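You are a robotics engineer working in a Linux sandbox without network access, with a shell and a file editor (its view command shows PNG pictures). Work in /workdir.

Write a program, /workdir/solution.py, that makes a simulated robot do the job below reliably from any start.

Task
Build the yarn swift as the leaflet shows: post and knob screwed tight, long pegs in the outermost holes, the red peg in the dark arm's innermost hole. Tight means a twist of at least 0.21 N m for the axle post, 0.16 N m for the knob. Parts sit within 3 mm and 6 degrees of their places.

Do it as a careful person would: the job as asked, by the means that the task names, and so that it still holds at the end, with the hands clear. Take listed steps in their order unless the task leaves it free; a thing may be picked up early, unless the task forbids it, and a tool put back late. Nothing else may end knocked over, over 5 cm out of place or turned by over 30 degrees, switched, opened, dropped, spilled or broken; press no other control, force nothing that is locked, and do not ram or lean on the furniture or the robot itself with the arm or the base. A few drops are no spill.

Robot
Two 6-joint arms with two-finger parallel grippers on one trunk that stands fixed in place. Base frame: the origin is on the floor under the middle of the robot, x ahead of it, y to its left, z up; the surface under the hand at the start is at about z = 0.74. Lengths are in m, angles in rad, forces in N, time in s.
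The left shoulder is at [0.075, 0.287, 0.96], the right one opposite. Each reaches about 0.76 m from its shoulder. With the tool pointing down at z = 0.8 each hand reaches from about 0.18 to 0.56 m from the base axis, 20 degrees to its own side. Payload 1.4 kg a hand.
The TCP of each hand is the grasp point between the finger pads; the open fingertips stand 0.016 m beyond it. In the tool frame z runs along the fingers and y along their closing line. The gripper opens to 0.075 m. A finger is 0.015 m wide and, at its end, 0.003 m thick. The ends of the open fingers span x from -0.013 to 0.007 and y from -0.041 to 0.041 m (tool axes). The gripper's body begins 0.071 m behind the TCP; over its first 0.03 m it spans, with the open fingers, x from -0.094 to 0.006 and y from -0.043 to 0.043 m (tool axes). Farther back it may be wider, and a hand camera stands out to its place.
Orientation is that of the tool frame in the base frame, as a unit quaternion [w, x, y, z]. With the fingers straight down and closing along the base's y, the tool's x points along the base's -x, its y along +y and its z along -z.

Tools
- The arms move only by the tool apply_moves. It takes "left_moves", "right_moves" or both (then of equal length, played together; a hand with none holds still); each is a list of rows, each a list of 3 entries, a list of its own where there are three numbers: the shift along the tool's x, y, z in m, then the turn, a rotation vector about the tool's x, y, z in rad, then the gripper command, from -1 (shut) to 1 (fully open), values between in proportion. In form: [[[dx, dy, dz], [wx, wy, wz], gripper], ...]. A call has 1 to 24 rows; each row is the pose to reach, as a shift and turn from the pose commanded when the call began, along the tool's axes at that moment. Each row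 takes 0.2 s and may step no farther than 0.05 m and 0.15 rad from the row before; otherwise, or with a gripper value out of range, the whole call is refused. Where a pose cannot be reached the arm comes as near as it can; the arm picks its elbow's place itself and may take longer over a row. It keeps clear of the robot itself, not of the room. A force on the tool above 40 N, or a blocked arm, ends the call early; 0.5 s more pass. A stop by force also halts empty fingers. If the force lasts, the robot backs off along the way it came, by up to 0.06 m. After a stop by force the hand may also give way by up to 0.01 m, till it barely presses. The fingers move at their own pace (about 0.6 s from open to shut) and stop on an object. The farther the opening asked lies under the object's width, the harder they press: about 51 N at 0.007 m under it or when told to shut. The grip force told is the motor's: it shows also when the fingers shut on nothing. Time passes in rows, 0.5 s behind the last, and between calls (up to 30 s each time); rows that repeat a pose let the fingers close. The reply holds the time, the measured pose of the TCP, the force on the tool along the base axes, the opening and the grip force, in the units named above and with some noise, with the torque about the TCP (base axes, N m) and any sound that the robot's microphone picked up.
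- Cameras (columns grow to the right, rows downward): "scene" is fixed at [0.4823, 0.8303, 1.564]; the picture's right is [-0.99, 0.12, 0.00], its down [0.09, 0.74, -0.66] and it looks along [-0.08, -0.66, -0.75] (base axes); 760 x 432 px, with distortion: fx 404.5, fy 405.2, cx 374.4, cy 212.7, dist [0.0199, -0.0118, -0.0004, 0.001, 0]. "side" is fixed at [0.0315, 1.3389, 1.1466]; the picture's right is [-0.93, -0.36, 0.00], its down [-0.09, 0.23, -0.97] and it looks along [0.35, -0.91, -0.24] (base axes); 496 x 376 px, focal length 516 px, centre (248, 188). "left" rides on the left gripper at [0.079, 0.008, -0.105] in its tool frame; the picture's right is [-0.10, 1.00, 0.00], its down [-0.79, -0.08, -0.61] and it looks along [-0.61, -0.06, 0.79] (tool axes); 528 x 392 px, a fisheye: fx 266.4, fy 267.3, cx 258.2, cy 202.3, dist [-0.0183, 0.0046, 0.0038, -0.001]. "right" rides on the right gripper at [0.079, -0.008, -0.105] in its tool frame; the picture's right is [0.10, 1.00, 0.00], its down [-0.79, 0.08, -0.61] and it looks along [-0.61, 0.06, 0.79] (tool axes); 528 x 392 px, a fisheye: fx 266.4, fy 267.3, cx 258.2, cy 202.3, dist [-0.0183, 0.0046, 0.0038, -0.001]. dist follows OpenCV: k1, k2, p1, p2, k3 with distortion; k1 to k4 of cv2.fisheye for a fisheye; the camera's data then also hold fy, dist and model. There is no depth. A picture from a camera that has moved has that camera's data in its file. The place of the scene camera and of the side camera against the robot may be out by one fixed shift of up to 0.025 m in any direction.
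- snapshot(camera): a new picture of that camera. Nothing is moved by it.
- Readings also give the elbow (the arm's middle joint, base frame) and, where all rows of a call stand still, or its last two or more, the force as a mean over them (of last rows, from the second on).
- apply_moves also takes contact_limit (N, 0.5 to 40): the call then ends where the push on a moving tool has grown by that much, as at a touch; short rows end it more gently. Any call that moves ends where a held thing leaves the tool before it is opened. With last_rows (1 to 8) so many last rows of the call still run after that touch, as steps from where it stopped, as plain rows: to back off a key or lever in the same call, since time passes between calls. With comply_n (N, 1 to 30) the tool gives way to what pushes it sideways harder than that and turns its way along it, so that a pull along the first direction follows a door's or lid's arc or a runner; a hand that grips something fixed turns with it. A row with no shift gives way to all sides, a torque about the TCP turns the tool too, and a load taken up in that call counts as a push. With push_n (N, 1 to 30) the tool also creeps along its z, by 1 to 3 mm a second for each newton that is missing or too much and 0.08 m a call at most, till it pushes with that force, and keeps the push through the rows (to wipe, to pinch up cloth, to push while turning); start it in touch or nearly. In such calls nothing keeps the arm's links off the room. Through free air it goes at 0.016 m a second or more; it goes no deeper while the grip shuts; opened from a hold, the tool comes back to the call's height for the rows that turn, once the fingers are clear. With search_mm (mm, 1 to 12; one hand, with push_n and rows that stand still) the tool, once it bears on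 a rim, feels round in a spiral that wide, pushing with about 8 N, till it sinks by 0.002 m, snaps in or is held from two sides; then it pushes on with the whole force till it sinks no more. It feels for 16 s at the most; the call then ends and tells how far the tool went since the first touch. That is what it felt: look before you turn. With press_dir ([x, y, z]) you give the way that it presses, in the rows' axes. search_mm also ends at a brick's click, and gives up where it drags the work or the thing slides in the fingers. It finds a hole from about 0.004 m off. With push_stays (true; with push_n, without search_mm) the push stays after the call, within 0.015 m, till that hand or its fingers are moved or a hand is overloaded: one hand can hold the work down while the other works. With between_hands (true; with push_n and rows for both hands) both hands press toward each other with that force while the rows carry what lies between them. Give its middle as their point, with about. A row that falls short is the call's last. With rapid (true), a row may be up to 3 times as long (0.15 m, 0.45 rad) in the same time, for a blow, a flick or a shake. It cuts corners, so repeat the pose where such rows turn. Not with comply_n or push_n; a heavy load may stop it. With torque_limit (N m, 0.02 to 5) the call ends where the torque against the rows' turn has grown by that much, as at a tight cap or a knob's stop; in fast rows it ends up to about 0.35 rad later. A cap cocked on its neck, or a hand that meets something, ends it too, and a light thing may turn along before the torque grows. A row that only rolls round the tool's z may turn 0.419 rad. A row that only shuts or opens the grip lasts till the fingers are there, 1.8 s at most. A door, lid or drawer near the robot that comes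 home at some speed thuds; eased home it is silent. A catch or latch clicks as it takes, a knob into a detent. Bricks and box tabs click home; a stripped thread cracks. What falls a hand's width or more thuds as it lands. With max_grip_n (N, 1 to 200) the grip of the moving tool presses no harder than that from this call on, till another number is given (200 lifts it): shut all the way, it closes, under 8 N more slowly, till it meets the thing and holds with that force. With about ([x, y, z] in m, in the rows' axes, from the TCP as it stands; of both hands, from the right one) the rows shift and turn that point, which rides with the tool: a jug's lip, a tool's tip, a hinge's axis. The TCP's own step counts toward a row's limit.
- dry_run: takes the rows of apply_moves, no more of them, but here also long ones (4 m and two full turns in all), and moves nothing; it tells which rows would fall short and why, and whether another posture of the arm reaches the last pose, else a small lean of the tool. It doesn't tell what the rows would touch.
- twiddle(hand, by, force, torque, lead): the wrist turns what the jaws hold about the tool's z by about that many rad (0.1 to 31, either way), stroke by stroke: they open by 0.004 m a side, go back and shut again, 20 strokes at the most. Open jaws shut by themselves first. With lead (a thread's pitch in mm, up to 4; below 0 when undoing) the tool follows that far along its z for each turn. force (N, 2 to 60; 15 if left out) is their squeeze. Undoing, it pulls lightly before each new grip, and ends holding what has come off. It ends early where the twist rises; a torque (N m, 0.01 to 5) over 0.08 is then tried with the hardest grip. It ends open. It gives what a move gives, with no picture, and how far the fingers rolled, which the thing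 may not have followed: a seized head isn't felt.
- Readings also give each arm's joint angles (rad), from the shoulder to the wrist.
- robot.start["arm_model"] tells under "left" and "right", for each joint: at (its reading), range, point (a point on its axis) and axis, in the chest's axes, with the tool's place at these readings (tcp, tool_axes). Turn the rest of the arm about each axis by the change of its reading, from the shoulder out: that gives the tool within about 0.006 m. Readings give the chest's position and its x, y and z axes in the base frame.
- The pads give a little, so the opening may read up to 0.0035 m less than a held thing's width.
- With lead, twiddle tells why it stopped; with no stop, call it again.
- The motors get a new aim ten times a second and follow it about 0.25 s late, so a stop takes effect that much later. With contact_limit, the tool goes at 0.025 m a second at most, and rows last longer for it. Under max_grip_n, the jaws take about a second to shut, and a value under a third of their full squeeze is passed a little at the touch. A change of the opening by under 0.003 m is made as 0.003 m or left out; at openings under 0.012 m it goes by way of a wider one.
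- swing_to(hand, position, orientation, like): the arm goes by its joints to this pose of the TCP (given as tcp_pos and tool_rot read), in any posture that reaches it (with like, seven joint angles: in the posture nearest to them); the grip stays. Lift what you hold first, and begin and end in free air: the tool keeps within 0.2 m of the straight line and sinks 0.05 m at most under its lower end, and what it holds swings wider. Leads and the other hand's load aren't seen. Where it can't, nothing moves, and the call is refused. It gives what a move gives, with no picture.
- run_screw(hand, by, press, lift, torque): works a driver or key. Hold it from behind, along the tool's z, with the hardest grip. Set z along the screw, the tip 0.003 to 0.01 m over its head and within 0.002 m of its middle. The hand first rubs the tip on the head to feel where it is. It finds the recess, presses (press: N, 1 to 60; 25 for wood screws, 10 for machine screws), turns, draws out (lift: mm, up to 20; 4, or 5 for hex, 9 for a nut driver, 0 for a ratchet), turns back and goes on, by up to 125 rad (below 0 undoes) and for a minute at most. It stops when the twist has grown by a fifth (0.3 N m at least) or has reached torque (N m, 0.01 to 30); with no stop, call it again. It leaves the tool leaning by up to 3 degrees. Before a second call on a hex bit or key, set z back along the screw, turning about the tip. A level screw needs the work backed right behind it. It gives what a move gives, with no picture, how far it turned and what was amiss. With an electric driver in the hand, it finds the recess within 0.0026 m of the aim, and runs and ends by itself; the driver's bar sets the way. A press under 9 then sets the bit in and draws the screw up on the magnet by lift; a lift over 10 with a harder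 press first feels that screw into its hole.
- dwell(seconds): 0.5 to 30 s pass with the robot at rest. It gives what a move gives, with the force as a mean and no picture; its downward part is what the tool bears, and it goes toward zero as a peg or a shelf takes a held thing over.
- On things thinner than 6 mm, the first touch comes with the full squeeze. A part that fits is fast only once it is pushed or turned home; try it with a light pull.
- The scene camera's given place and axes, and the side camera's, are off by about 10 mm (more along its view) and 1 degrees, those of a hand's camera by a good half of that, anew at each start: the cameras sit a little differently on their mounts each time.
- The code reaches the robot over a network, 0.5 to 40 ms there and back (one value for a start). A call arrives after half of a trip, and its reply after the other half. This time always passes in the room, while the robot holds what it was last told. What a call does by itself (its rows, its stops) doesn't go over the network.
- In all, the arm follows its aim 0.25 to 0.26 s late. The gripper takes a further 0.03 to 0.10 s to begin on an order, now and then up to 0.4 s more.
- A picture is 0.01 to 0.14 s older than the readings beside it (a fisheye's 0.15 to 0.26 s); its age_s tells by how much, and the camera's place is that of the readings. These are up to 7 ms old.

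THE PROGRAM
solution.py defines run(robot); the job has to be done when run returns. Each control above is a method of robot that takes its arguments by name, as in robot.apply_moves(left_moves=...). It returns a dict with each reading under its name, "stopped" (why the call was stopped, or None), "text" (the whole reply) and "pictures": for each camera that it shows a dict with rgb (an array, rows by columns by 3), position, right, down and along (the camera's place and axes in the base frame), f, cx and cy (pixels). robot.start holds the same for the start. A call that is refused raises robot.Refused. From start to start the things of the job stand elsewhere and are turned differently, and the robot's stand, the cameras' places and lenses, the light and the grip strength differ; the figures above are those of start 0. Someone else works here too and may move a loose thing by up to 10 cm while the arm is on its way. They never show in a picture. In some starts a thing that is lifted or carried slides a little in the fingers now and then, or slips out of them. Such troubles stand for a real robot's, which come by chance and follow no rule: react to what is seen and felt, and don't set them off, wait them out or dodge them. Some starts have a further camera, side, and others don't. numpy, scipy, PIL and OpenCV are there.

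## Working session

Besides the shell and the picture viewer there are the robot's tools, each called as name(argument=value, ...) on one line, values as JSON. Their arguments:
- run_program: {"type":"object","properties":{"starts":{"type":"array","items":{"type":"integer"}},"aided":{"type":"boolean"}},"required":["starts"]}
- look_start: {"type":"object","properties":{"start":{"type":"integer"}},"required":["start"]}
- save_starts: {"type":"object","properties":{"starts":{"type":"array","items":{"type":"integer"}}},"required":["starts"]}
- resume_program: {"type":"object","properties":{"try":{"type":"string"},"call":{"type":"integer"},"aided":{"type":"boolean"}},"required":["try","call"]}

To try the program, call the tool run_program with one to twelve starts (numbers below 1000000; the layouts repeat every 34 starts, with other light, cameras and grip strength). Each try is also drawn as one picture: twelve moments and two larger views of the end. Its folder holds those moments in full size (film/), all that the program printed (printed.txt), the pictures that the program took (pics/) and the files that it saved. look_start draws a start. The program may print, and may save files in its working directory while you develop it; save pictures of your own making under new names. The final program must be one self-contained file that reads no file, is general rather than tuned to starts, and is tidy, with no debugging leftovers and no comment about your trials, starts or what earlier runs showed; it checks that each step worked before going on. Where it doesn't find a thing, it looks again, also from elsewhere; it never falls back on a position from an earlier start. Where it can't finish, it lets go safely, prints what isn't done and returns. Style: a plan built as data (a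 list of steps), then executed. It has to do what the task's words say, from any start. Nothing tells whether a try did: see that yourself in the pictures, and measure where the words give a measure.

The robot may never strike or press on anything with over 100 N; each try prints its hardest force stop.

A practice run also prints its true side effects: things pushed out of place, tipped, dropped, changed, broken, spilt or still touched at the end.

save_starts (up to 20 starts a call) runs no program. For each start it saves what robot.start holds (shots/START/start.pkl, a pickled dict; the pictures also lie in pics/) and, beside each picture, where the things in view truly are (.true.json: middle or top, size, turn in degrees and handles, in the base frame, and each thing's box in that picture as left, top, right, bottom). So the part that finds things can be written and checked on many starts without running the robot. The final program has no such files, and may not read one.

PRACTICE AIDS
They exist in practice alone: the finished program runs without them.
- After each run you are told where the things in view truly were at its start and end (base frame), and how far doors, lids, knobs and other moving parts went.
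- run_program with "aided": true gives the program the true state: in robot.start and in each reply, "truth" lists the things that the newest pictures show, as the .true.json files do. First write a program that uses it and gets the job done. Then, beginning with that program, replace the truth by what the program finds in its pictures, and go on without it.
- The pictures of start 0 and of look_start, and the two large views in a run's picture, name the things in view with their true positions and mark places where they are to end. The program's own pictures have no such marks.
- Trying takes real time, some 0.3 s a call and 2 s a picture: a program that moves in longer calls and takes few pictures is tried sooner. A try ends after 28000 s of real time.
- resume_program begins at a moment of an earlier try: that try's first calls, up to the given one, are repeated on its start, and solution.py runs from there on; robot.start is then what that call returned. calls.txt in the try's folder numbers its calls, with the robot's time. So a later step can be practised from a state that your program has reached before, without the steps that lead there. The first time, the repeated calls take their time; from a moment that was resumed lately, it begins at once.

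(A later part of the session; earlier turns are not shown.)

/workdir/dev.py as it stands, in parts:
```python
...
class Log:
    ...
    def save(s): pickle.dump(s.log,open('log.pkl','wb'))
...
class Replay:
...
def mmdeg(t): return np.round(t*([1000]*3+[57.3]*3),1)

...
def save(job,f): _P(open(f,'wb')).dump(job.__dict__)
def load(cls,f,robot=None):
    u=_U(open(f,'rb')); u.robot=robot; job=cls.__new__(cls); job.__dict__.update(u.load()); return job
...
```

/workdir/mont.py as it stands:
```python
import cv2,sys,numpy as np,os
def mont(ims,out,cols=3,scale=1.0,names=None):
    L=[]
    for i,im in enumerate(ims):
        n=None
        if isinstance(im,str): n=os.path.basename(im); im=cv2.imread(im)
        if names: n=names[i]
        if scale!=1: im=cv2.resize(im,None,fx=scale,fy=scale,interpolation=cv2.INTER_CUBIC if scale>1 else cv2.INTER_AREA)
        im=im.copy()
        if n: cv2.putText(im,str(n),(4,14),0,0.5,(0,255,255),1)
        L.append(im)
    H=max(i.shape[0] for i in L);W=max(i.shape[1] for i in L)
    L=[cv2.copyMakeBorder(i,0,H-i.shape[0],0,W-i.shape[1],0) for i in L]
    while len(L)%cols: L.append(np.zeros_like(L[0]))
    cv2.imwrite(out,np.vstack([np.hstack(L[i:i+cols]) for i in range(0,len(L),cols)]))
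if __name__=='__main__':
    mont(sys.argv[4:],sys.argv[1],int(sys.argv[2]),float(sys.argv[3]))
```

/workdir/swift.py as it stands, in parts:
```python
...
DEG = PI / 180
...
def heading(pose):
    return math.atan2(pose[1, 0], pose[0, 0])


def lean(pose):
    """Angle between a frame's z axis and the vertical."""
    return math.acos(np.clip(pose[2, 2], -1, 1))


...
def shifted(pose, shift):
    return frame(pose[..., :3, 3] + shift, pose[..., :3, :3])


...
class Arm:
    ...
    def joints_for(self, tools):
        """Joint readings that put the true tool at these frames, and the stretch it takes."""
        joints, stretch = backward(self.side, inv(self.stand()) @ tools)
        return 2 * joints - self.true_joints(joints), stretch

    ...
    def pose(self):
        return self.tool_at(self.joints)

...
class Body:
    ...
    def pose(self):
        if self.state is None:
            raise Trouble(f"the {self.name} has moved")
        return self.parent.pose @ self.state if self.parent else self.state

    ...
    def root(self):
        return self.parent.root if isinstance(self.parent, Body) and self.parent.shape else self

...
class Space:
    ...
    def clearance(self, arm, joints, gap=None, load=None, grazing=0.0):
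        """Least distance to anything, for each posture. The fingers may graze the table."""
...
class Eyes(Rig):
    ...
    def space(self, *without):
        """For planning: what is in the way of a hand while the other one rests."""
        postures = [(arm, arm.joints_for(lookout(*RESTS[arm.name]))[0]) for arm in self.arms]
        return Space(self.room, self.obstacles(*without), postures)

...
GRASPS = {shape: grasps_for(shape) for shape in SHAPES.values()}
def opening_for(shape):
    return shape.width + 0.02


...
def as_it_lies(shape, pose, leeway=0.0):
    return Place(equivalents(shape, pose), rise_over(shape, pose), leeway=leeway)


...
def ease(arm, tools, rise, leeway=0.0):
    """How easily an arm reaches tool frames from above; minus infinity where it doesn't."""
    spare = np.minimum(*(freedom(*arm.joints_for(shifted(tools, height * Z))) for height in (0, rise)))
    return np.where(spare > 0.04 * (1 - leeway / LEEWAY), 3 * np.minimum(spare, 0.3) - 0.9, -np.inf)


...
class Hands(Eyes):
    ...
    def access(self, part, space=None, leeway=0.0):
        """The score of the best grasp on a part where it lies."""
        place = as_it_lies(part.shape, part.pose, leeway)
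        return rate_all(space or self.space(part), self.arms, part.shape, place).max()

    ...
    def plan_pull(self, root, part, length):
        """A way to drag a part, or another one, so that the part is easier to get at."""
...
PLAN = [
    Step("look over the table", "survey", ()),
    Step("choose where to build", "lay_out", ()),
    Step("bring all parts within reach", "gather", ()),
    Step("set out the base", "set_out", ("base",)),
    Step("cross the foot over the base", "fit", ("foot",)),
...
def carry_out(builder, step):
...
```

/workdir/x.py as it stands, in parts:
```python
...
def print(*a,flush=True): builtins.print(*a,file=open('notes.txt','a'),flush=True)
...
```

```bash
cd /workdir; cat src/n_builder.py; cat x.py
```

```text
# ---------------------------------------------------------------- the steps

class Builder(Fitter):
    """The kinds of step. Each goes on from whatever state the belief tells and checks its result."""

    def __init__(self, robot):
        super().__init__(robot)
        self.site, self.hub, self.holder_home, self.holes = None, None, None, {}
        self.seats = {"outermost": OUTER_SEATS}

    def spots(self, space, part, clear_of=None):
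        """Places on the table where a part is in nobody's way."""
        poses = free_poses(space, part.shape)
        poses = poses[hinders(part.name, poses, self.site) > 0.025]
        if clear_of:
            poses = poses[gap_between(poses, part.shape, clear_of) > 0.1]
        return [as_it_lies(part.shape, pose) for pose in poses]

    def later_space(self, part):
        """What is in the way now, and the bars that are still to go in before a part."""
        space = self.space(part)
        space.things += [(SHAPES[name], self.site @ in_swift(name))
                         for name in bars_before(part.name) if self.parts[name].parent is None]
        return space

    def plan(self, part, goal, direct=True, clear_of=None, leeway=0.0):
        space, source = self.space(part), as_it_lies(part.shape, part.pose, leeway)
        if part.name in SEATS and part.parent:
            source = source._replace(rise=SEATS[part.name].depth + 0.02)
        return plan_hop(space, self.later_space(part), self.arms, part, source, goal,
                        lambda: self.spots(space, part, clear_of), direct)

    def set_aside(self, arm, part):
        """Puts a held part down at a free place near by."""
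        places = self.spots(self.space(part), part)
        places.sort(key=lambda place: norm(place.poses[0, :3, 3] - part.pose[:3, 3]))
        for least in (-1, -np.inf):
            for place in places:
                if self.ratings(arm, part, place).max() > least:
                    return self.put_down(arm, part, place)
        raise Trouble(f"there is no place for the {part.name}")

    def empty_hands(self):
        for arm in self.arms:
            if part := self.world.held_by(arm):
                self.set_aside(arm, part)

    def goal_for(self, part):
        if part.name == "base":
            return as_it_lies(BASE, self.site)
        return place_at(self.parts, part, SEATS[part.name])._replace(
            poses=equivalents(part.shape, self.site @ in_swift(part.name)))

    def loose_parts(self):
        return [part for part in self.obstacles() if part.name in SEATS and part.parent is None]

    def free_up(self, part):
        """Drags a part that no hand can take up, or makes room beside it. Tells whether it could."""
        holder = self.parts["holder"]
        if part.root is part and (pull := self.plan_pull(part, part, 0.09)):
            self.drag(pull)
            return True
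        gaps = {other: gap_between(other.pose, other.shape, part) for other in self.loose_parts() if other is not part}
        for other in sorted(gaps, key=gaps.get):
            if gaps[other] < 0.1 and (hop := self.plan(other, self.goal_for(other), False, part)):
                self.note("aside", other.name)
                self.pick(other, hop)
                self.put_down(hop.arm, other, hop.target)
                return True
        if norm(holder.pose[:3, 3] - self.holder_home) < 0.017 and (pull := self.plan_pull(holder, part, 0.026)):
            self.drag(pull)
            return True
        return False

    def take_up(self, part, goal, direct=True):
        """Picks a part up for the next hop toward its goal."""
        self.empty_hands()
        for _ in range(5):
            self.locate(part)
            if (hop := self.plan(part, goal, direct)) or not self.free_up(part):
                break
        hop = hop or self.plan(part, goal, direct, leeway=LEEWAY)
        if hop is None:
            raise Trouble(f"no hand can take the {part.name} there")
        self.note("hop", part.name, hop.arm.name, hop.grasp[:3, 3], lean(hop.grasp), hop.target.poses[0][:3, 3])
        self.pick(part, hop)
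        return hop

    def bring(self, part, goal):
        """Gets a part into a hand that can take it to its goal, and tells which hand."""
        for _ in range(6):
            if part.parent in self.arms and firmly_held(part) and self.ratings(part.parent, part, goal).max() > -np.inf:
                return part.parent
            hop = self.take_up(part, goal)
            if hop.target is not goal:
                self.put_down(hop.arm, part, hop.target)
        raise Trouble(f"the {part.name} doesn't stay in the hand as needed")

    def keep_site(self):
        """Tows the swift back if it has got away from the place chosen for it."""
        base = self.parts["base"]
        shift = (self.hub - base.pose[:3, 3]) * [1, 1, 0]
        if norm(shift) > 0.03 and (pull := self.best_pull(base, None, shift)):
            self.empty_hands()
            self.drag(pull)
        self.site = base.pose

    def badly_placed(self, part):
        """Whether a loose part lies on the site, or the swift would shut it in."""
        return (hinders(part.name, part.pose, self.site) < 0.012
                or self.access(part, self.later_space(part), -LEEWAY) == -np.inf < self.access(part))

    def prepare(self, part):
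        """Finds what is missing and takes loose parts out of the way."""
        self.locate(part, self.parts["base"], self.parts["holder"])
        if part.name != "base":
            self.keep_site()
        for other in self.loose_parts():
            if other is not part and other.state is not None and self.badly_placed(other):
                hop = self.take_up(other, self.goal_for(other), direct=False)
                self.put_down(hop.arm, other, hop.target)

    def lay_out(self):
        self.locate(self.parts["base"], self.parts["holder"])
        self.site = choose_site(self.world, self.room)
        self.hub = self.site[:3, 3]
        if self.holder_home is None:
            self.holder_home = self.parts["holder"].pose[:3, 3]

    def gather(self):
        """Drags in the parts that lie out of reach while the table is still open."""
        self.empty_hands()
        for part in self.loose_parts():
            for _ in range(4):
                if part.state is None or np.isfinite(self.access(part)) or not self.free_up(part):
                    break
        self.lay_out()

    def set_out(self, name):
        base = self.parts[name]
        self.prepare(base)

        def off_site():
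            miss = offset(self.site, base.pose)
            return base.parent or norm(miss[:2]) > 0.008 or abs(wrap(heading(base.pose) - heading(self.site), PI)) > 5 * DEG

        if off_site():
            goal = self.goal_for(base)
            self.put_down(self.bring(base, goal), base, goal)
        if base.state is None or off_site():
            raise Trouble("the base isn't at its site")

    def fitting(self, part, seat):
        arm = self.bring(part, place_at(self.parts, part, seat))
        return Fitting(self, arm, part, seat, self.best_pose(arm, part, place_at(self.parts, part, seat)))

    def fit(self, name):
        part, seat = self.parts[name], SEATS[name]
        self.prepare(part)
        if not sits(part, seat):
            fitting = self.fitting(part, seat)
            fitting.lower()
            self.let_go(fitting.arm, part, fitting.parent, seat.depth + 0.02)
        if name == "washer 2":
            self.world.loosen(self.parts["dark arm"], ROTOR_BUMPED / 3)
        self.confirm(part, seat)

    def screw(self, name, twist):
        part, seat = self.parts[name], SEATS[name]
        self.prepare(part)
        arm = self.world.arms["left"]
        if part.parent is not self.parts[seat.parent]:
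            arm = self.bring(part, place_at(self.parts, part, seat))
            start, _ = self.turning_range(arm, part, seat, inv(part.local))
            fitting = Fitting(self, arm, part, seat, start)
            fitting.lower(THREAD_LENGTH)
            self.world.attach(part, fitting.parent)
        self.screw_down(arm, part, seat, twist)
        self.lift(arm, 0.05)
        self.confirm(part, seat)

    def choose_hole(self, part, seats):
        """A free hole and the rotor's best angle. The arms stand over the feet, or the push would tip the swift."""
        options = []
        for target in np.arange(4) * PI / 2:
            angle = wrap(target - self.rotor_angle())
            with self.supposing_turn(angle):
                space = self.space(part)
                source = rate_all(space, self.arms, part.shape, as_it_lies(part.shape, part.pose))
                for seat in seats:
                    if not any(seat is taken for taken in self.holes.values()):
                        goal = rate_all(space, self.arms, part.shape, place_at(self.parts, part, seat))
                        score = max((source + goal).max(), goal.max() - 3 * HOP_COST) - 0.15 * abs(angle)
                        score -= 30 * max(0, 0.26 - (self.parts[seat.parent].pose @ seat.local)[0, 3])
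                        options.append((score, target, seat))
        self.note("holes", sorted(round(option[0], 1) for option in options)[-4:])
        return max(options, key=by_score)[1:]

    def find_inner_hole(self):
        """Tells on which side of the post the dark arm has its extra hole."""
        self.locate(self.parts["base"])
        arm, views = self.parts["dark arm"], []
        for view in self.look_from_afar(arm.pose[:3, 3]):
            views.append(view)
            self.refit(views)
            contrasts = [hole_contrast(views, arm.pose @ seat.local) for seat in INNER_SEATS]
            self.note("inner", np.array(contrasts))
            if len(views) > 1 and max(contrasts) > 0.1 + 2 * min(contrasts):
                self.seats["innermost"] = [INNER_SEATS[np.argmax(contrasts)]]
                return
        raise Trouble("the innermost hole isn't to be seen")

    def plug(self, name, kind):
        part = self.parts[name]
        self.prepare(part)
        if part.root is self.parts["base"]:
            seat = self.holes[name]
            hop = self.plan(part, place_at(self.parts, part, seat))
            if hop is None:
                raise Trouble(f"no hand can press the {name} again")
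            pose = part.parent.pose @ seated(part, seat)
            self.grip(part, hop)
            fitting = Fitting(self, hop.arm, part, seat, pose)
            fitting.press_home(21)
        else:
            self.holes.pop(name, None)
            target, seat = self.choose_hole(part, self.seats[kind])
            if abs(wrap(target - self.rotor_angle())) > 7 * DEG:
                self.empty_hands()
                self.turn_rotor(target, 7 * DEG)
            self.holes[name] = seat
            fitting = self.fitting(part, seat)
            fitting.enter()
            fitting.press_home(17)
        self.let_go(fitting.arm, part, fitting.parent, 0.05)
        self.confirm(part, seat)

    def square_rotor(self):
        self.turn_rotor(self.rotor_angle() - wrap(self.rotor_angle(), PI), 3 * DEG)

    def withdraw(self):
        self.empty_hands()
        for arm in self.arms:
            self.rest(arm)
from dev import *
import traceback,builtins
def print(*a,flush=True): builtins.print(*a,file=open('notes.txt','a'),flush=True)
DR=np.random.default_rng()
class Job(Builder):
    def note(s,*w): print(f'[{s.robot.n}]',*[mmdeg(x) if isinstance(x,np.ndarray) and x.shape==(6,) else round(float(x),3) if isinstance(x,float) else x for x in w],flush=True)
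    def look(s,arm):
        v=super().look(arm); cv2.imwrite(f'k{s.robot.n:04d}.jpg',draw(s.world,v,2))
        held=s.world.held_by(arm); tr=s.robot.log[-1][2].get('truth')
        if held: s.note('  held',held.name,offset(getattr(s,'was',{}).get(held.name,held.local),held.local),s.world.support(v,[held]).get(held)and np.round(s.world.support(v,[held])[held],2)); s.was={held.name:held.local}
        else: s.was={}
        return v
    def follow_up(s,v,root):
        s.note('ASTRAY',root.name,np.round(list(s.world.support(v,[root]).values()),2),np.round(coverage(v,root,BLUE),2),root.pose[:3,3]); super().follow_up(v,root); s.note('   ->',None if root.state is None else root.pose[:3,3])
    def send(s,arm,aims,**o):
        ok=super().send(arm,aims,**o)
        if not ok and not o: s.note('STOP',s.reply['stopped'],[l for l in s.reply['text'].split('\n') if not l.startswith(('left_','right_','chest','time'))])
        return ok
    chance=0; dropped=()
    def follow(s,arm,path,speed=1.0):
        load=s.world.held_by(arm)
        if load and load.name not in s.dropped and len(path)>5 and DR.random()<s.chance:
            s.dropped=(*s.dropped,load.name); super().follow(arm,path[:max(2,int(len(path)*DR.uniform(.1,.9)))],speed)
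            s.note('TESTDROP',load.name,load.pose[:3,3],lean(load.pose)/DEG); s.open_hand(arm); s.shut_hand(arm); raise Trouble('drop '+load.name)
        super().follow(arm,path,speed)
    def mark(s,name): save(s,name+'.pkl'); print('MARK',name,'call',s.robot.n,flush=True)
def resume(robot,f,n):
    L=Log(robot); j=load(Job,'/workdir/runs/'+f+'.pkl',L); L.n=n; j.take(robot.start); return L,j
def go(robot,src=None,n=0,first=0,last=99,chance=0):
    Job.chance=chance
    t0=time.time(); L,j=resume(robot,src,n) if src else (L:=Log(robot),Job(L)); tr=[]
    try:
        for i,step in list(enumerate(PLAN))[first:last]:
            for k in range(ATTEMPTS):
                try: getattr(j,step.action)(*step.arguments); break
                except Trouble as e: print(f'[{L.n}] TROUBLE',step.text,':',e,flush=True); tr.append(f'{L.n} {e}'); j.recover()
            else: print('GAVE UP',step.text); tr.append('GAVE UP'); carry_out(j,PLAN[-1]); break
            j.mark(f's{i+1}')
    finally: L.save(); builtins.print(f'END calls {L.n} real {time.time()-t0:.0f}s cpu {time.process_time():.0f}s',[t[:44] for t in tr[:5]],len(tr),tr[-1:]==['GAVE UP'])
```

```bash
cd /workdir; cat src/h_rig.py src/g_space.py; cat t23.py; cat dev.py; cat nt.sh; cat km.py
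```

```text
# ---------------------------------------------------------------- talking to the robot

ROWS_PER_CALL = 24


class Rig:
    """Moves the arms in terms of their true poses and keeps the belief up with the readings."""

    def __init__(self, robot):
        self.robot, self.world, self.room = robot, World(SHAPES), Room()
        self.arms, self.parts = list(self.world.arms.values()), self.world.parts
        self.aims, self.openings, self.shut = {}, dict.fromkeys(self.arms, FULL_GAP), set()
        self.take(robot.start)
        for arm in self.arms:
            self.resync(arm)

    def take(self, reply):
        self.reply = reply
        for arm in self.arms:
            joints = np.delete(self.reading(arm, "joint angles"), 2)
            # The position of the TCP is read more finely than the joints are.
            slopes = joint_jacobian(arm.side, joints)[:3]
            miss = self.reading(arm, "tcp_pos") - forward(arm.side, joints)[0][:3, 3]
            joints += slopes.T @ np.linalg.solve(slopes @ slopes.T + 0.04 * np.eye(3), miss)
            self.world.move_arm(arm, joints)
            arm.gap = float(self.reading(arm, "finger_gap"))

    def reading(self, arm, name):
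        return np.array(self.reply[f"{arm.name}_{name}"])

    def call(self, control, **arguments):
        try:
            self.take(getattr(self.robot, control)(**arguments))
        except self.robot.Refused as refusal:
            raise Trouble(f"{control} was refused: {refusal}") from refusal
        return self.reply

    def picture(self, arm):
        picture = self.robot.snapshot(camera=arm.name)["pictures"][arm.name]
        return View(picture, arm, self.world.other(arm))

    def resync(self, arm):
        self.aims[arm] = forward(arm.side, arm.joints)[0]

    def send(self, arm, aims, **options):
        """Plays frames, given as the tool is read, as rows. Tells whether all were played."""
        for first in range(0, len(aims), ROWS_PER_CALL):
            batch = aims[first:first + ROWS_PER_CALL]
            steps = inv(self.aims[arm]) @ batch
            grip = -1 if arm in self.shut else 2 * self.openings[arm] / FULL_GAP - 1
            rows = [[step[:3, 3].tolist(), rotvec(step).tolist(), grip] for step in steps]
            reply = self.call("apply_moves", **{f"{arm.name}_moves": rows}, **options)
            self.aims[arm] = batch[-1]
            if reply["stopped"] or "out of reach" in reply["text"] or "leant on" in reply["text"]:
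                self.resync(arm)
                return False
        return True

    def follow(self, arm, path, speed=1.0):
        """Goes along postures, easing in and out."""
        tools = forward(arm.side, path)[0]
        steps = inv(tools[:-1]) @ tools[1:]
        rows = np.r_[0, np.cumsum(np.maximum(norm(steps[:, :3, 3]) / 0.04, norm(rotvec(steps)) / 0.12) + 1e-9)]
        count = math.ceil(rows[-1] / speed) + 2
        pace = np.minimum(np.minimum(np.arange(count) + 1, np.arange(count)[::-1] + 1), 3).cumsum()
        places = np.r_[pace, pace[-1]] / pace[-1] * rows[-1]
        joints = np.stack([np.interp(places, rows, column) for column in path.T], -1)
        if not self.send(arm, forward(arm.side, joints)[0]):
            raise Trouble(f"the {arm.name} arm was stopped on its way")
        lag = offset(self.aims[arm], forward(arm.side, arm.joints)[0])
        if norm(lag[:3]) > 0.012 or norm(lag[3:]) > 2.5 * DEG:
            self.resync(arm)

    def obstacles(self, *without):
        return [part for part in self.world.known() if part.root.parent is None and part not in without]

    def go_to(self, arm, joints):
        """Takes a free path to a posture."""
        load = self.world.held_by(arm)
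        space = Space(self.room, self.obstacles(), [(arm, arm.joints) for arm in self.arms])
        gap = arm.gap if arm in self.shut else self.openings[arm]
        path = find_path(space, arm, joints, gap, load, self.world.random)
        self.follow(arm, path, 0.4 if load else 1.0)

    def go(self, arm, tool):
        self.go_to(arm, np.clip(arm.joints_for(tool)[0], LOWEST + 0.01, HIGHEST - 0.01))

    def aimed(self, arm):
        """The true pose that the present command stands for."""
        return arm.tool_at(backward(arm.side, self.aims[arm])[0])

    def trace(self, arm, tools, **options):
        """Plays true poses as rows."""
        return self.send(arm, forward(arm.side, arm.joints_for(np.asarray(tools))[0])[0], **options)

    def slide(self, arm, *tools, pace=0.012):
        """Goes in straight lines from pose to pose."""
        rows = [self.aimed(arm)]
        for tool in tools:
            start, twist = rows[-1], offset(rows[-1], tool)
            count = math.ceil(max(norm(twist[:3]) / pace, norm(twist[3:]) / 0.08, 1))
            rows += [nudge(start, twist * share) for share in np.linspace(0, 1, count + 1)[1:]] + [tool]
        if not self.trace(arm, rows[1:]):
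            raise Trouble(f"the {arm.name} arm was stopped on its way")

    def shut_hand(self, arm):
        self.shut.add(arm)
        self.send(arm, np.array([self.aims[arm]] * 3))

    def open_hand(self, arm, opening=None):
        self.shut.discard(arm)
        self.openings[arm] = opening or self.openings[arm]
        self.send(arm, np.array([self.aims[arm]] * 3))

    def grips(self, arm, part):
        width = part.shape.width_at(part.grasp)
        return abs(arm.gap - width + 0.001) < min(0.005, 0.6 * width)

    def lift(self, arm, height, pace=0.012):
        self.slide(arm, shifted(arm.pose, height * Z), pace=pace)


class Descent:
    """Lowers a hand step by step, learning how far it comes to rest from its command."""

    def __init__(self, rig, arm):
        self.rig, self.arm, self.lag, self.steps = rig, arm, np.zeros(6), 0

    def to(self, tool, lift=0.0, pace=0.002):
        """Comes down on a pose, after first rising over it if a lift is given."""
        aim = nudge(tool, -self.lag)
        self.rig.slide(self.arm, *[shifted(aim, lift * Z)] * (lift > 0), aim, pace=pace)
        return offset(tool, self.arm.pose)

    def learn(self, miss):
        self.steps += 1
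        self.lag += np.clip(miss, -spread(10, 2), spread(10, 2)) / min(self.steps, 3)

    def through_air(self, tool, pace=0.004):
        self.learn(self.to(tool, pace=pace))


# ---------------------------------------------------------------- free space and paths

FINGERS = 2 * len(FINGER_BALLS)
TRANSIT_MARGIN = 0.025
# How far the leaflet leans back, at least, for its height.
LEAFLET_SLOPE = 0.4
# The robot keeps its hands, as it reads them, this far from its shelf.
SHELF_GUARD = 0.016
# How far the hand goes for a radian of each joint, roughly.
JOINT_REACH = np.array([0.5, 0.5, 0.4, 0.25, 0.25, 0.2])


class Room:
    """Where the table's top was seen. What lies beyond it counts as wall or leaflet."""

    def __init__(self):
        self.table = np.zeros(GRID.shape[:2], bool)
        self.map_edges()

    def add(self, view):
        blue, = from_above(view, 0, view.likeness(BLUE))
        self.table |= ndimage.binary_opening(blue > 0.5, iterations=2)

    def map_edges(self, parts=()):
        table = self.table.copy()
        for part in parts:
            for solid in part.shape.solids:
                table |= distance_to(apply(inv(part.pose), GRID + 0.008 * Z), solid) < 0.012
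        table = ndimage.binary_fill_holes(ndimage.binary_closing(table, iterations=4))
        x, y = GRID[..., 0], GRID[..., 1]
        near = (x < 0.5) & (y > -0.38) & (y < 0.58) | (x < 0.32) & (y > -0.42) & (y < 0.7)
        hull = cv2.convexHull(cv2.findNonZero(np.uint8(table | near)))
        self.inland, self.to_leaflet, self.to_wall = (
            CELL * ndimage.distance_transform_edt(area)
            for area in (table, table | near, cv2.fillPoly(np.uint8(0 * near), [hull], 1)))

    def may_be_table(self, point):
        under_shelf = distance_to(point * (1, 1, 0) + SHELF[2] * Z, SHELF) < -0.02
        return not under_shelf and (not self.table.any() or self.read(self.to_leaflet, point) > 0)

    def around(self, points):
        foot = points - LEAFLET_SLOPE * np.clip(points[..., 2:] - TABLE, 0, 0.3) * X
        return np.minimum(self.read(self.to_wall, points), self.read(self.to_leaflet, foot))

    @staticmethod
    def read(distances, points):
        cells = ((points[..., :2] - GRID[0, 0, :2]) / CELL).round().astype(int)
        cells = np.clip(cells, 0, np.subtract(distances.shape, 1))
        return distances[cells[..., 0], cells[..., 1]]


class Space:
    """All that an arm and its load have to keep clear of."""

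    def __init__(self, room, parts, postures=()):
        self.room, self.things = room, [(part.shape, part.pose) for part in parts]
        self.arm_balls = {arm.side: arm.balls(joints) for arm, joints in postures}

    def around(self, balls, enough=0.06):
        """Distance of each ball from the parts, the robot's trunk and the room."""
        centres, radii = balls[..., :3], balls[..., 3]
        distance = np.min([distance_to(centres, SHELF), distance_to(centres, MAST), self.room.around(centres)], 0)
        for shape, pose in self.things:
            local = apply(inv(pose), centres)
            near = distance_to(local, shape.bounds) < np.minimum(distance, radii + enough)
            for solid in shape.solids if near.any() else ():
                distance[near] = np.minimum(distance[near], distance_to(local[near], solid))
        return np.minimum(distance - radii, enough)

    def clearance(self, arm, joints, gap=None, load=None, grazing=0.0):
        """Least distance to anything, for each posture. The fingers may graze the table."""
        balls = arm.balls(joints, gap)
        moving, own, hand = balls[:, :-4], balls[:, -4:], balls[:, :-len(LINK_BALLS)]
        if load:
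            held = apply(arm.tool_at(joints) @ load.local, load.shape.balls[:, :3])
            held = np.concatenate([held, 0 * held[..., :1] + load.shape.balls[:, 3:]], -1)
            moving, hand = np.concatenate([moving, held], 1), np.concatenate([hand, held], 1)
        height = moving[..., 2] - moving[..., 3] - TABLE
        height[:, :FINGERS] += grazing * (height[:, :FINGERS] > -1.5 * MM)
        around = self.around(moving)
        around[:, :FINGERS] += grazing / 10
        least = [np.minimum(around, height).min(1), apart(hand, own)]
        as_read = apply(forward(arm.side, joints)[0], hand_balls(arm.gap if gap is None else gap)[:, :3])
        least.append((distance_to(as_read, SHELF) - balls[:, :as_read.shape[1], 3]).min(1) - SHELF_GUARD)
        least.append(apart(moving, self.arm_balls[-arm.side][None]) - 0.012)
        return np.min(least, 0)


def apart(balls, others):
    here, there = balls[..., :3], others[..., :3]
    squares = (here ** 2).sum(2)[..., None] + (there ** 2).sum(2)[:, None] - 2 * here @ there.swapaxes(1, 2)
    return (np.sqrt(np.abs(squares)) - balls[:, :, None, 3] - others[:, None, :, 3]).min((1, 2))


def freedom(joints, stretch):
    """The angle that is left to the nearest joint limit or to an elbow too straight to feel with."""
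    limits = np.minimum(joints - LOWEST, HIGHEST - joints).min(-1)
    elbow = (np.arccos(np.clip(stretch, -1, 1)) - 0.2) / 2.5
    return np.minimum(np.minimum(limits, elbow), 2.5 - joints[..., 2])


def through(postures, spacing=0.012):
    legs = [np.linspace(a, b, 2 + int(norm((b - a) * JOINT_REACH) / spacing))[1:]
            for a, b in zip(postures, postures[1:])]
    return np.concatenate([postures[:1]] + legs)


def find_path(space, arm, goal, gap, load, random):
    """Postures from the present one to the goal: straight, over the top, or by a detour."""
    ends = np.array([arm.joints, goal])
    at_ends = space.clearance(arm, ends, gap, load) - 2 * MM

    def raised(heights):
        joints = arm.joints_for(shifted(arm.tool_at(ends), np.outer(heights, Z)))[0]
        return np.clip(joints, LOWEST + [0.03, 0.03, 0.5, 0.03, 0.03, 0.03], HIGHEST - 0.03)

    def detour(scatter):
        tops = raised(random.uniform(0, 0.16, 2))
        middle = tops[0] + random.uniform(0, 1, 6) * (tops[1] - tops[0])
        middle += random.normal(0, scatter, 6) * [1, 0.7, 0.7, 0.3, 0.2, 2]
        return np.array([ends[0], tops[0], np.clip(middle, LOWEST + 0.03, HIGHEST - 0.03), tops[1], ends[1]])

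    def routes():
        yield ends
        for height in (0.03, 0.06, 0.1, 0.14):
            yield np.insert(ends, 1, raised([height, height]), 0)
        yield from sorted(map(detour, np.linspace(0.1, 0.6, 500)),
                          key=lambda route: norm(np.diff(route, axis=0) * JOINT_REACH).sum())

    best = (-np.inf, None)
    for route in routes():
        path = through(route)
        gone = np.r_[0, np.cumsum(norm(np.diff(path, axis=0) * JOINT_REACH))]
        margin = np.minimum(at_ends[0] + 0.15 * gone, at_ends[1] + 0.15 * (gone[-1] - gone))
        margin = np.minimum(margin, TRANSIT_MARGIN)
        spare = (space.clearance(arm, path[::3], gap, load) - margin[::3]).min()
        if spare > best[0] and path[:, 2].max() < max(2.5, ends[:, 2].max() + 0.01):
            clearance = space.clearance(arm, path, gap, load)
            spare = (clearance - margin).min()
            if spare >= 0:
                return path
            if spare > best[0] and clearance.min() > min(0.008, at_ends.min()):
                best = spare, path
    if best[1] is None:
        raise Trouble(f"no free way for the {arm.name} arm")
    return best[1]
"""t23 RUN pkl part dropcall lastcall: offline search for a fallen part"""
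from dev import *
run,pk,name,a,b=sys.argv[1:6]; a=int(a); b=int(b)
class J(Builder):
    def note(s,*w): print(*w)
    def picture(s,arm): return View(s.pic,arm,s.world.other(arm))
    def follow_up(s,v,root):
        print('  ASTRAY',root.name,np.round(list(s.world.support(v,[root]).values()),2),root.pose[:3,3]); super().follow_up(v,root); print('   ->',None if root.state is None else root.pose[:3,3])
R=Replay('runs/'+run); j=load(J,f'runs/{run}/{pk}.pkl',R); w=j.world; p=j.parts[name]
e=R.log[a][2]; h='left' if 'left hand' in e['stopped'] else 'right'; j.take(e); arm=w.arms[h]
w.forget(p); yaw=heading(arm.pose); p.last_seen=frame(arm.pose[:3,3],spins(2,yaw))@frame((float(sys.argv[6]),0,-.02)); print('last',p.last_seen[:3,3],yaw/DEG)
views=[]
for n,k,e in R.log[a+1:b]:
    e=unpack(e)
    if n!='snapshot': j.take(e); continue
    j.pic=e['pictures'][k['camera']]; views.append(j.look(w.arms[k['camera']])); t=time.time()
    j.find_missing(views)
    if p.state is None and len(views)>1: find_fallen(w,views,p); j.take(j.reply)
    print(len(views),f'{time.time()-t:.1f}s',[q.name for q in j.missing()],[(t['centre'],t['yaw'],t['tilt']) for t in e['truth'] if NAMES.get(t['name'])==name])
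    if p.state is not None: print('   ',apply(p.pose,(0,0,p.shape.height/2)),heading(p.pose)/DEG,lean(p.pose)/DEG); break
ims=[]
for v in views[-6:]: w.revisit(v); ims.append(draw(w,v,1))
mont(ims,'v/a.png',3,1.2)
import sys; sys.path.insert(0,'/workdir')
import swift as S
from swift import *
import json,glob,pickle,time
from mont import mont
np.set_printoptions(precision=3,suppress=True,linewidth=220)
def things(s):
    th={}
    for f in glob.glob(f'/workdir/shots/{s%34}/pics/*.true.json'):
        for t in json.load(open(f))['things']: th[(t['name'],tuple(t['centre']))]=t
    return list(th.values())
NAMES={'swift base':'base','cross foot':'foot','dark arm':'dark arm','light arm':'light arm','peg holder':'holder','knob':'knob','axle post':'post','short peg':'red peg'}
def truthposes(th):
    out={}; k={'glide washer':0,'long peg':0}
    for t in sorted(th,key=lambda t:t['centre'][0]):
        n=t['name']; c=t['centre']; y=np.radians(t['yaw'])
        if n in k: k[n]+=1; name=n.replace('glide ','')+f' {k[n]}'
        elif n in NAMES: name=NAMES[n]
        else: continue
        if n=='axle post' and t['tilt']>45: T=frame(c,rot(Z*y)@LYING)@frame((0,0,-.047))
        else: T=frame((c[0],c[1],t['foot_top_z'][0]),rot(Z*(y+(PI/2 if n=='peg holder' else 0))))
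        out[name]=T
    return out
def shots(run):
    L=pickle.load(open(run+'/log.pkl','rb')); out=[]; last=None
    for l in L:
        if 'left_tcp_pos' in l[2]: last=l[2]
        if l[0]=='snapshot': out.append((l[1]['camera'],last,l[2]['pic']))
    return out
def q6(r,h): return np.delete(r[h+'_joint angles'],2)
def draw(w,v,k=2,targets=None,mask=True):
    im=np.clip(v.image*(0.6+0.4*v.clear[...,None] if mask else 1),0,255).astype(np.uint8)
    im=cv2.resize(im[...,::-1],None,fx=k,fy=k,interpolation=cv2.INTER_CUBIC)
    for t,(m,_) in w.matches(v,targets or w.known(),2.0).items():
        for p,ok in zip(m.pixels,(m.strength>0)&(np.abs(m.shifts)<1.2)): cv2.circle(im,tuple(np.round(((p+.5)*k-.5)*16).astype(int).tolist()),10,(0,255,0) if ok else (0,0,255),-1,cv2.LINE_AA,4)
    return im
class Log:
    """robot proxy that records calls"""
    def __init__(s,robot):
        s.r=robot; s.Refused=robot.Refused; s.start=robot.start; s.log=[('start',{},{k:v for k,v in robot.start.items() if k!='pictures'})]; s.n=0
        s.log[0][2]['pictures']={k:s.pack(v) for k,v in robot.start.get('pictures',{}).items() if k in SIDES}
    def pack(s,p): return dict(p,rgb=cv2.imencode('.png',p['rgb'])[1])
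    def __getattr__(s,name):
        f=getattr(s.r,name)
        def g(**k):
            s.n+=1
            try: r=f(**k)
            except s.Refused as e: s.log.append((name,k,{'refused':str(e)})); raise
            e=dict(r); e['pictures']={c:s.pack(p) for c,p in (r.get('pictures') or {}).items()}; s.log.append((name,k,e)); return r
        return g
    def save(s): pickle.dump(s.log,open('log.pkl','wb'))
def unpack(e):
    e=dict(e); e['pictures']={c:dict(p,rgb=cv2.imdecode(p['rgb'],1)) for c,p in e.get('pictures',{}).items()}; return e
class Replay:
    class Refused(Exception): pass
    def __init__(s,run): s.log=pickle.load(open(run+'/log.pkl','rb')); s.start=unpack(s.log[0][2]); s.n=0
    def __getattr__(s,name):
        def g(**k):
            s.n+=1; n,kk,e=s.log[s.n]; assert n==name,(s.n,n,name)
            if 'refused' in e: raise s.Refused(e['refused'])
            return unpack(e)
        return g
def mmdeg(t): return np.round(t*([1000]*3+[57.3]*3),1)

class _P(pickle.Pickler):
    def persistent_id(s,o):
        if isinstance(o,Shape): return next(k for k,v in SHAPES.items() if v is o)
        if isinstance(o,(Log,Replay)): return 'robot'
class _U(pickle.Unpickler):
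    def persistent_load(s,k): return s.robot if k=='robot' else SHAPES[k]
def save(job,f): _P(open(f,'wb')).dump(job.__dict__)
def load(cls,f,robot=None):
    u=_U(open(f,'rb')); u.robot=robot; job=cls.__new__(cls); job.__dict__.update(u.load()); return job
Body.in_doubt=False; Body.grasp=None
#!/bin/bash
# nt.sh RUN from to [pattern to drop]
f=/workdir/runs/$1/notes.txt; [ -f $f ] || f=/workdir/runs/$1/printed.txt
awk -v a=$2 -v b=$3 '{ if (match($0,/^\[[0-9]+\]/)) n=substr($0,2,RLENGTH-2)+0; if (n>=a && n<=b && length($0)>0) print }' $f | grep -v -E "${4:-^$}" | cut -c1-170
import cv2,sys,glob
from mont import mont
run=sys.argv[1]; ims=[]
for k in sys.argv[2:]:
    im=cv2.imread(f'/workdir/runs/{run}/k{int(k):04d}.jpg'); cv2.putText(im,k,(10,40),0,1.2,(0,255,255),2); ims.append(im[:660])
n=len(ims); mont(ims,'/workdir/v/a.png',min(n,2 if n<5 else 3),.9 if n<5 else .6)
```

```bash
cd /workdir; ./nt.sh 034_start35 128 175 'zzzz' | cut -c1-220; sed -n 135,150p runs/034_start35/calls.txt | cut -c1-250
```

```text
[130] seat foot [-0.  -0.1 -0.   0.2  0.1  0. ] True [  1.   149.09]
MARK s5 call 130
[130] hop post right [ 0.004 -0.     0.031] 2.356 [0.315 0.04  0.74 ]
[140]   held post [0. 0. 0. 0. 0. 0.] [ 0.87 16.98]
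[141] STOP stopped in row 7 (right hand): the held thing left the tool; the commanded pose is now the measured one ["right joints allow a turn about the tool's z of: [0.1
[141] TROUBLE screw the axle post tight : the right arm was stopped on its way
[145] TROUBLE screw the axle post tight : no hand can take the post there
[149] TROUBLE screw the axle post tight : no hand can take the post there
[153] TROUBLE screw the axle post tight : no hand can take the post there
[157] TROUBLE screw the axle post tight : no hand can take the post there
[161] TROUBLE screw the axle post tight : no hand can take the post there
[165] TROUBLE screw the axle post tight : no hand can take the post there
[169] TROUBLE screw the axle post tight : no hand can take the post there
GAVE UP screw the axle post tight
135 270.7 s snapshot
136 273.1 s apply_moves
137 275.2 s apply_moves
138 276.5 s apply_moves
139 278.6 s apply_moves
140 278.6 s snapshot
141 281.8 s apply_moves
142 282.9 s apply_moves
143 284.4 s apply_moves
144 285.9 s apply_moves
145 285.9 s snapshot
146 288.6 s apply_moves
147 289.7 s apply_moves
148 290.6 s apply_moves
149 290.6 s snapshot
150 292.7 s apply_moves
```

```bash
cd /workdir; python3 km.py 034_start35 135 140 145 149; ls runs/034_start35 | grep -v '^k0' | head -30; tail -30 runs/034_start35/printed.txt
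```

```text
calls.txt
film
film.png
log.pkl
notes.txt
pics
printed.txt
s1.pkl
s2.pkl
s3.pkl
s4.pkl
s5.pkl
solution.py
END calls 174 real 428s cpu 63s ['42 drop washer 2', '71 the left arm was stopped on its way', '87 drop base', '141 the right arm was stopped on its way', '145 no hand can take the post there'] 12 True
```

View /workdir/v/a.png

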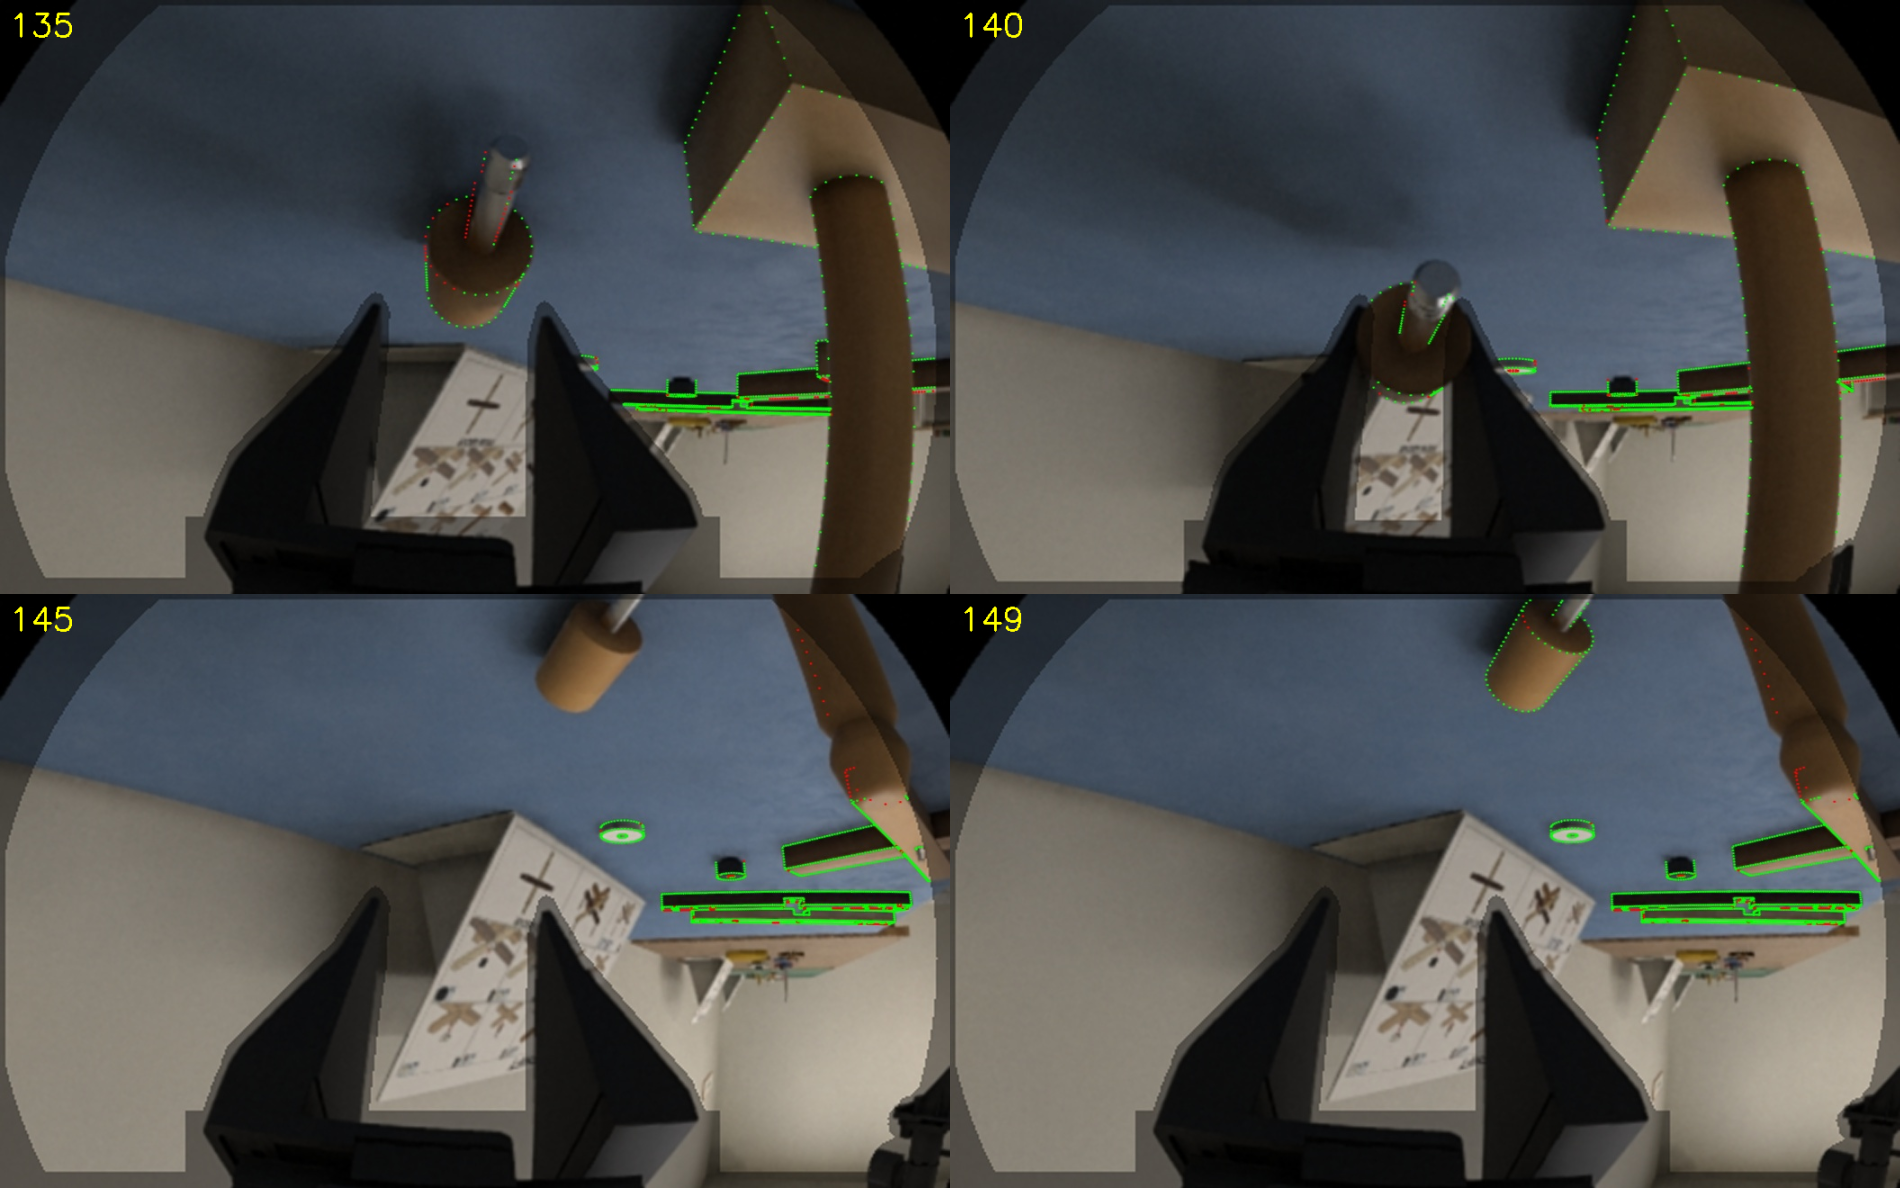

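```bash
cd /workdir; export OMP_NUM_THREADS=1; cat > t24.py <<'E'
"""t24 RUN pkl call0 step stopcall: replays a run from a mark, leaves j in a pickle at stopcall"""
from dev import *
import x
run,pk,n0,step,stop=sys.argv[1:6]; n0=int(n0); step=int(step); stop=int(stop)
class Stop(Exception): pass
class J(Builder):
    def note(s,*w): print(f'[{s.robot.n}]',*[mmdeg(x) if isinstance(x,np.ndarray) and x.shape==(6,) else round(float(x),3) if isinstance(x,float) else x for x in w])
    def take(s,r):
        super().take(r)
    def call(s,c,**k):
        if s.robot.n>=stop: raise Stop
        return super().call(c,**k)
R=Replay('runs/'+run); j=load(J,f'runs/{run}/{pk}.pkl',R); R.n=n0
try:
    for st in PLAN[step:]:
        if not carry_out(j,st): break
except Stop: pass
save(j,'tmp.pkl')
for p in j.parts.values(): print(p.name,p.parent and p.parent.name,None if p.root.state is None else (p.pose[:3,3],round(heading(p.pose)/DEG),round(lean(p.pose)/DEG),p.pose[:3,2]))
E
python3 t24.py 034_start35 s5 130 5 149
```

```text
[130] hop post right [ 0.004 -0.     0.031] 2.356 [0.315 0.04  0.74 ]
screw the axle post tight: the right arm was stopped on its way
screw the axle post tight: no hand can take the post there
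screw the axle post tight: no hand can take the post there
holder None (array([ 0.459, -0.166,  0.74 ]), -19, 0, array([-0.,  0.,  1.]))
light arm None (array([0.51 , 0.637, 0.74 ]), -15, 0, array([-0.   , -0.001,  1.   ]))
dark arm None (array([0.533, 0.479, 0.74 ]), -9, 0, array([ 0., -0.,  1.]))
base None (array([0.417, 0.171, 0.74 ]), 30, 0, array([-0.   ,  0.001,  1.   ]))
foot base (array([0.417, 0.171, 0.74 ]), -60, 0, array([ 0.001, -0.   ,  1.   ]))
washer 1 None (array([0.709, 0.128, 0.74 ]), 0, 0, array([-0.,  0.,  1.]))
washer 2 None (array([0.316, 0.603, 0.74 ]), 0, 0, array([-0., -0.,  1.]))
knob None (array([0.619, 0.266, 0.74 ]), 0, 0, array([ 0.001, -0.   ,  1.   ]))
post None (array([ 0.658, -0.112,  0.755]), 44, 90, array([-0.722, -0.692, -0.   ]))
red peg holder (array([ 0.355, -0.13 ,  0.745]), -19, 0, array([-0.001, -0.001,  1.   ]))
long peg 1 holder (array([ 0.407, -0.148,  0.745]), -19, 0, array([-0.002,  0.001,  1.   ]))
long peg 2 holder (array([ 0.459, -0.166,  0.745]), -19, 0, array([-0.001,  0.002,  1.   ]))
long peg 3 holder (array([ 0.51 , -0.185,  0.745]), -19, 0, array([-0.,  0.,  1.]))
long peg 4 holder (array([ 0.562, -0.203,  0.745]), -19, 0, array([-0.001, -0.   ,  1.   ]))
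```

```bash
cd /workdir; export OMP_NUM_THREADS=1; cat > t25.py <<'E'
from dev import *
class J(Builder):
    def note(s,*w): print(*w)
j=load(J,'tmp.pkl'); p=j.parts[sys.argv[1]]
g,m=GRASPS[p.shape]; pl=as_it_lies(p.shape,p.pose); sp=j.space(p)
for arm in j.arms:
    tools=pl.poses[:,None]@g
    e=ease(arm,tools,pl.rise); print(arm.name,np.isfinite(e).sum())
    for a,b in zip(*np.nonzero(np.isfinite(e))):
        print(a,b,g[b][:3,3],round(lean(g[b])/DEG),round(e[a,b],2),[round(float(sp.clearance(arm,arm.joints_for(shifted(tools[a,b],h*Z)[None])[0],opening_for(p.shape),grazing=.015)[0])*1000,1) for h in (0,.02,.04)])
print(j.access(p)); print(j.plan_pull(p,p,.09)); print(j.plan_pull(j.parts['holder'],p,.026))
E
python3 t25.py post; cat src/b_arm.py | head -70
```

```text
left 0
right 10
0 5 [0.004 0.    0.031] 135 -0.05 [-23.6, -21.2, -2.7]
0 6 [0.003 0.    0.032] 150 -0.0 [-31.5, -19.7, -10.7]
0 7 [0.002 0.    0.033] 165 -0.0 [-61.2, -41.2, -28.2]
0 8 [0.    0.    0.033] 180 -0.21 [-96.1, -76.1, -56.1]
0 17 [0.011 0.    0.072] 135 -0.0 [-20.2, -17.8, -4.0]
0 22 [0.01  0.    0.095] 141 -0.0 [-20.8, -6.2, -3.8]
0 23 [0.01  0.    0.095] 140 -0.0 [-22.5, -6.0, -3.6]
0 24 [0.01  0.    0.095] 138 -0.0 [-21.1, -5.9, -2.9]
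0 25 [0.011 0.    0.094] 135 -0.0 [-15.8, -7.4, -0.8]
0 26 [0.012 0.    0.091] 120 -0.09 [-17.9, -10.9, 5.3]
-inf
None
None


# ---------------------------------------------------------------- the robot's build

SIDES = {"left": 1, "right": -1}
UPPER_ARM, FOREARM, CRANK = 0.264, math.hypot(0.245, 0.06), math.atan2(0.06, 0.245)
WRIST_DROP = 0.074
WRIST_TO_TCP = np.array([0.044, 0, 0.1663])
LOWEST = np.array([-2.583, -1.536, 0.035, -1.536, 0.035, -2.059])
HIGHEST = np.array([3.019, 2.059, 3.054, 1.536, 3.107, 2.059])
JOINT_STIFFNESS = np.array([80, 75, 70, 9, 9, 9])
FULL_GAP = 0.075
SHELF = np.array([-0.04, 0, 0.8275, 0.2, 0.45, 0.0275, 0])
MAST = np.array([-0.05, 0, 1.3, 0.11, 0.11, 0.6, 0])
MOUNTS = {
    1: frame((0.0793, 0.008, -0.105), rot([-0.4964, -0.5476, 1.6013])),
    -1: frame((0.0793, -0.008, -0.105), rot([-0.5335, -0.4841, 1.4150])),
}
# Outline of the two fingers as a hand's camera sees it: x, distance behind the pad, z.
FINGER_OUTLINES = MM * np.array([
    [[-79.9, 4.17, -68.2], [-17.5, -0.13, 0.33], [-4.33, -0.23, 14.64], [7.66, 0.87, 16.46],
     [6.54, 7.13, -12.78], [6.47, 24.38, -53.98], [6.1, 25.15, -62.8]],
    [[-65.8, 3.33, -52.4], [-12.8, -0.1, 6.02], [1.98, -0.08, 16.02], [6.48, 2.2, 16.09],
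     [6.18, 7.61, -12.46], [5.66, 23.65, -50.02], [4.05, 24.89, -67.3]]])
# Balls that fill a finger (y counts from its pad) and the rest of a hand: x, y, z, radius.
FINGER_BALLS = MM * np.array(
    [(x, y, z, r) for xs, y, z, r in [
        ((-2, 4), 1.5, 13.5, 3), ((-10, 2), 2.5, 4, 4), ((-20, -9, 2), 3, -8, 5),
        ((-34, -17, -1), 6, -25, 7), ((-48, -26, -4), 10, -42, 10),
        ((-63, -35, -7), 13, -60, 13)] for x in xs])
BODY_BALLS = MM * np.array(
    [(x, y, -87, 18) for x in (-78, -44, -10) for y in (-28, 0, 28)]
    + [(x, y, -79, 13) for x in (-85, -60, -28, -3) for y in (-35, -13, 13, 35)]
    + [(-44, 0, -125, 40), (-44, 0, -166, 40), (-85, 0, -166, 35),
       (15, 0, -125, 18), (50, 0, -125, 18), (88, 0, -117, 23)])
# Balls along the links: from which joint, how far toward the next, radius.
LINK_BALLS = [(3, 0, 0.045), (2, 0.75, 0.04), (2, 0.5, 0.045), (2, 0.25, 0.05), (2, 0, 0.05),
              (1, 0.7, 0.045), (1, 0.35, 0.045), (1, 0, 0.055), (0, 0, 0.055)]
# Masses of the links, placed in the same way.
LINK_MASSES = [(1, 0.49, 1.2), (2, 0.49, 1.0), (3, 0.3, 0.45), (4, 0, 0.4)]


def forward(side, joints):
    """Tool frames, and points and directions of the six joints' axes, for joint angles."""
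    slew, shoulder, elbow, pitch, yaw, roll = np.moveaxis(joints, -1, 0)
    plane = spins(2, -side * slew)
    out = plane[..., 0]

    def link(length, angle):
        return length * (np.sin(angle)[..., None] * out + np.cos(angle)[..., None] * Z)

    slope = shoulder + elbow + pitch - PI
    root = np.array([0.06, 0.3 * side, 0.96]) + 0 * out
    points = [root - 0.06 * Z, root + 0.02 * out]
    points.append(points[-1] + link(UPPER_ARM, shoulder))
    points.append(points[-1] + link(FOREARM, shoulder + elbow - CRANK))
    points += [points[-1] - link(WRIST_DROP, slope)] * 2
    pitched = plane @ spins(1, slope)
    yawed = pitched @ spins(0, side * (yaw - PI / 2))
    axes = yawed @ spins(2, side * roll) @ DOWN
    ways = [-side * plane[..., 2]] + [plane[..., 1]] * 3
    ways += [side * pitched[..., 0], side * yawed[..., 2]]
    return (frame(points[-1] + axes @ WRIST_TO_TCP, axes),
            np.stack(points, -2), np.stack(ways, -2))


def backward(side, tools):
    """Joint angles for tool frames, and the cosine of the elbow's bend (over 1: too far)."""
    wrist = apply(tools, -WRIST_TO_TCP) - [0.06, 0.3 * side, 0.96]
    bearing = np.arctan2(wrist[..., 1], wrist[..., 0])
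```

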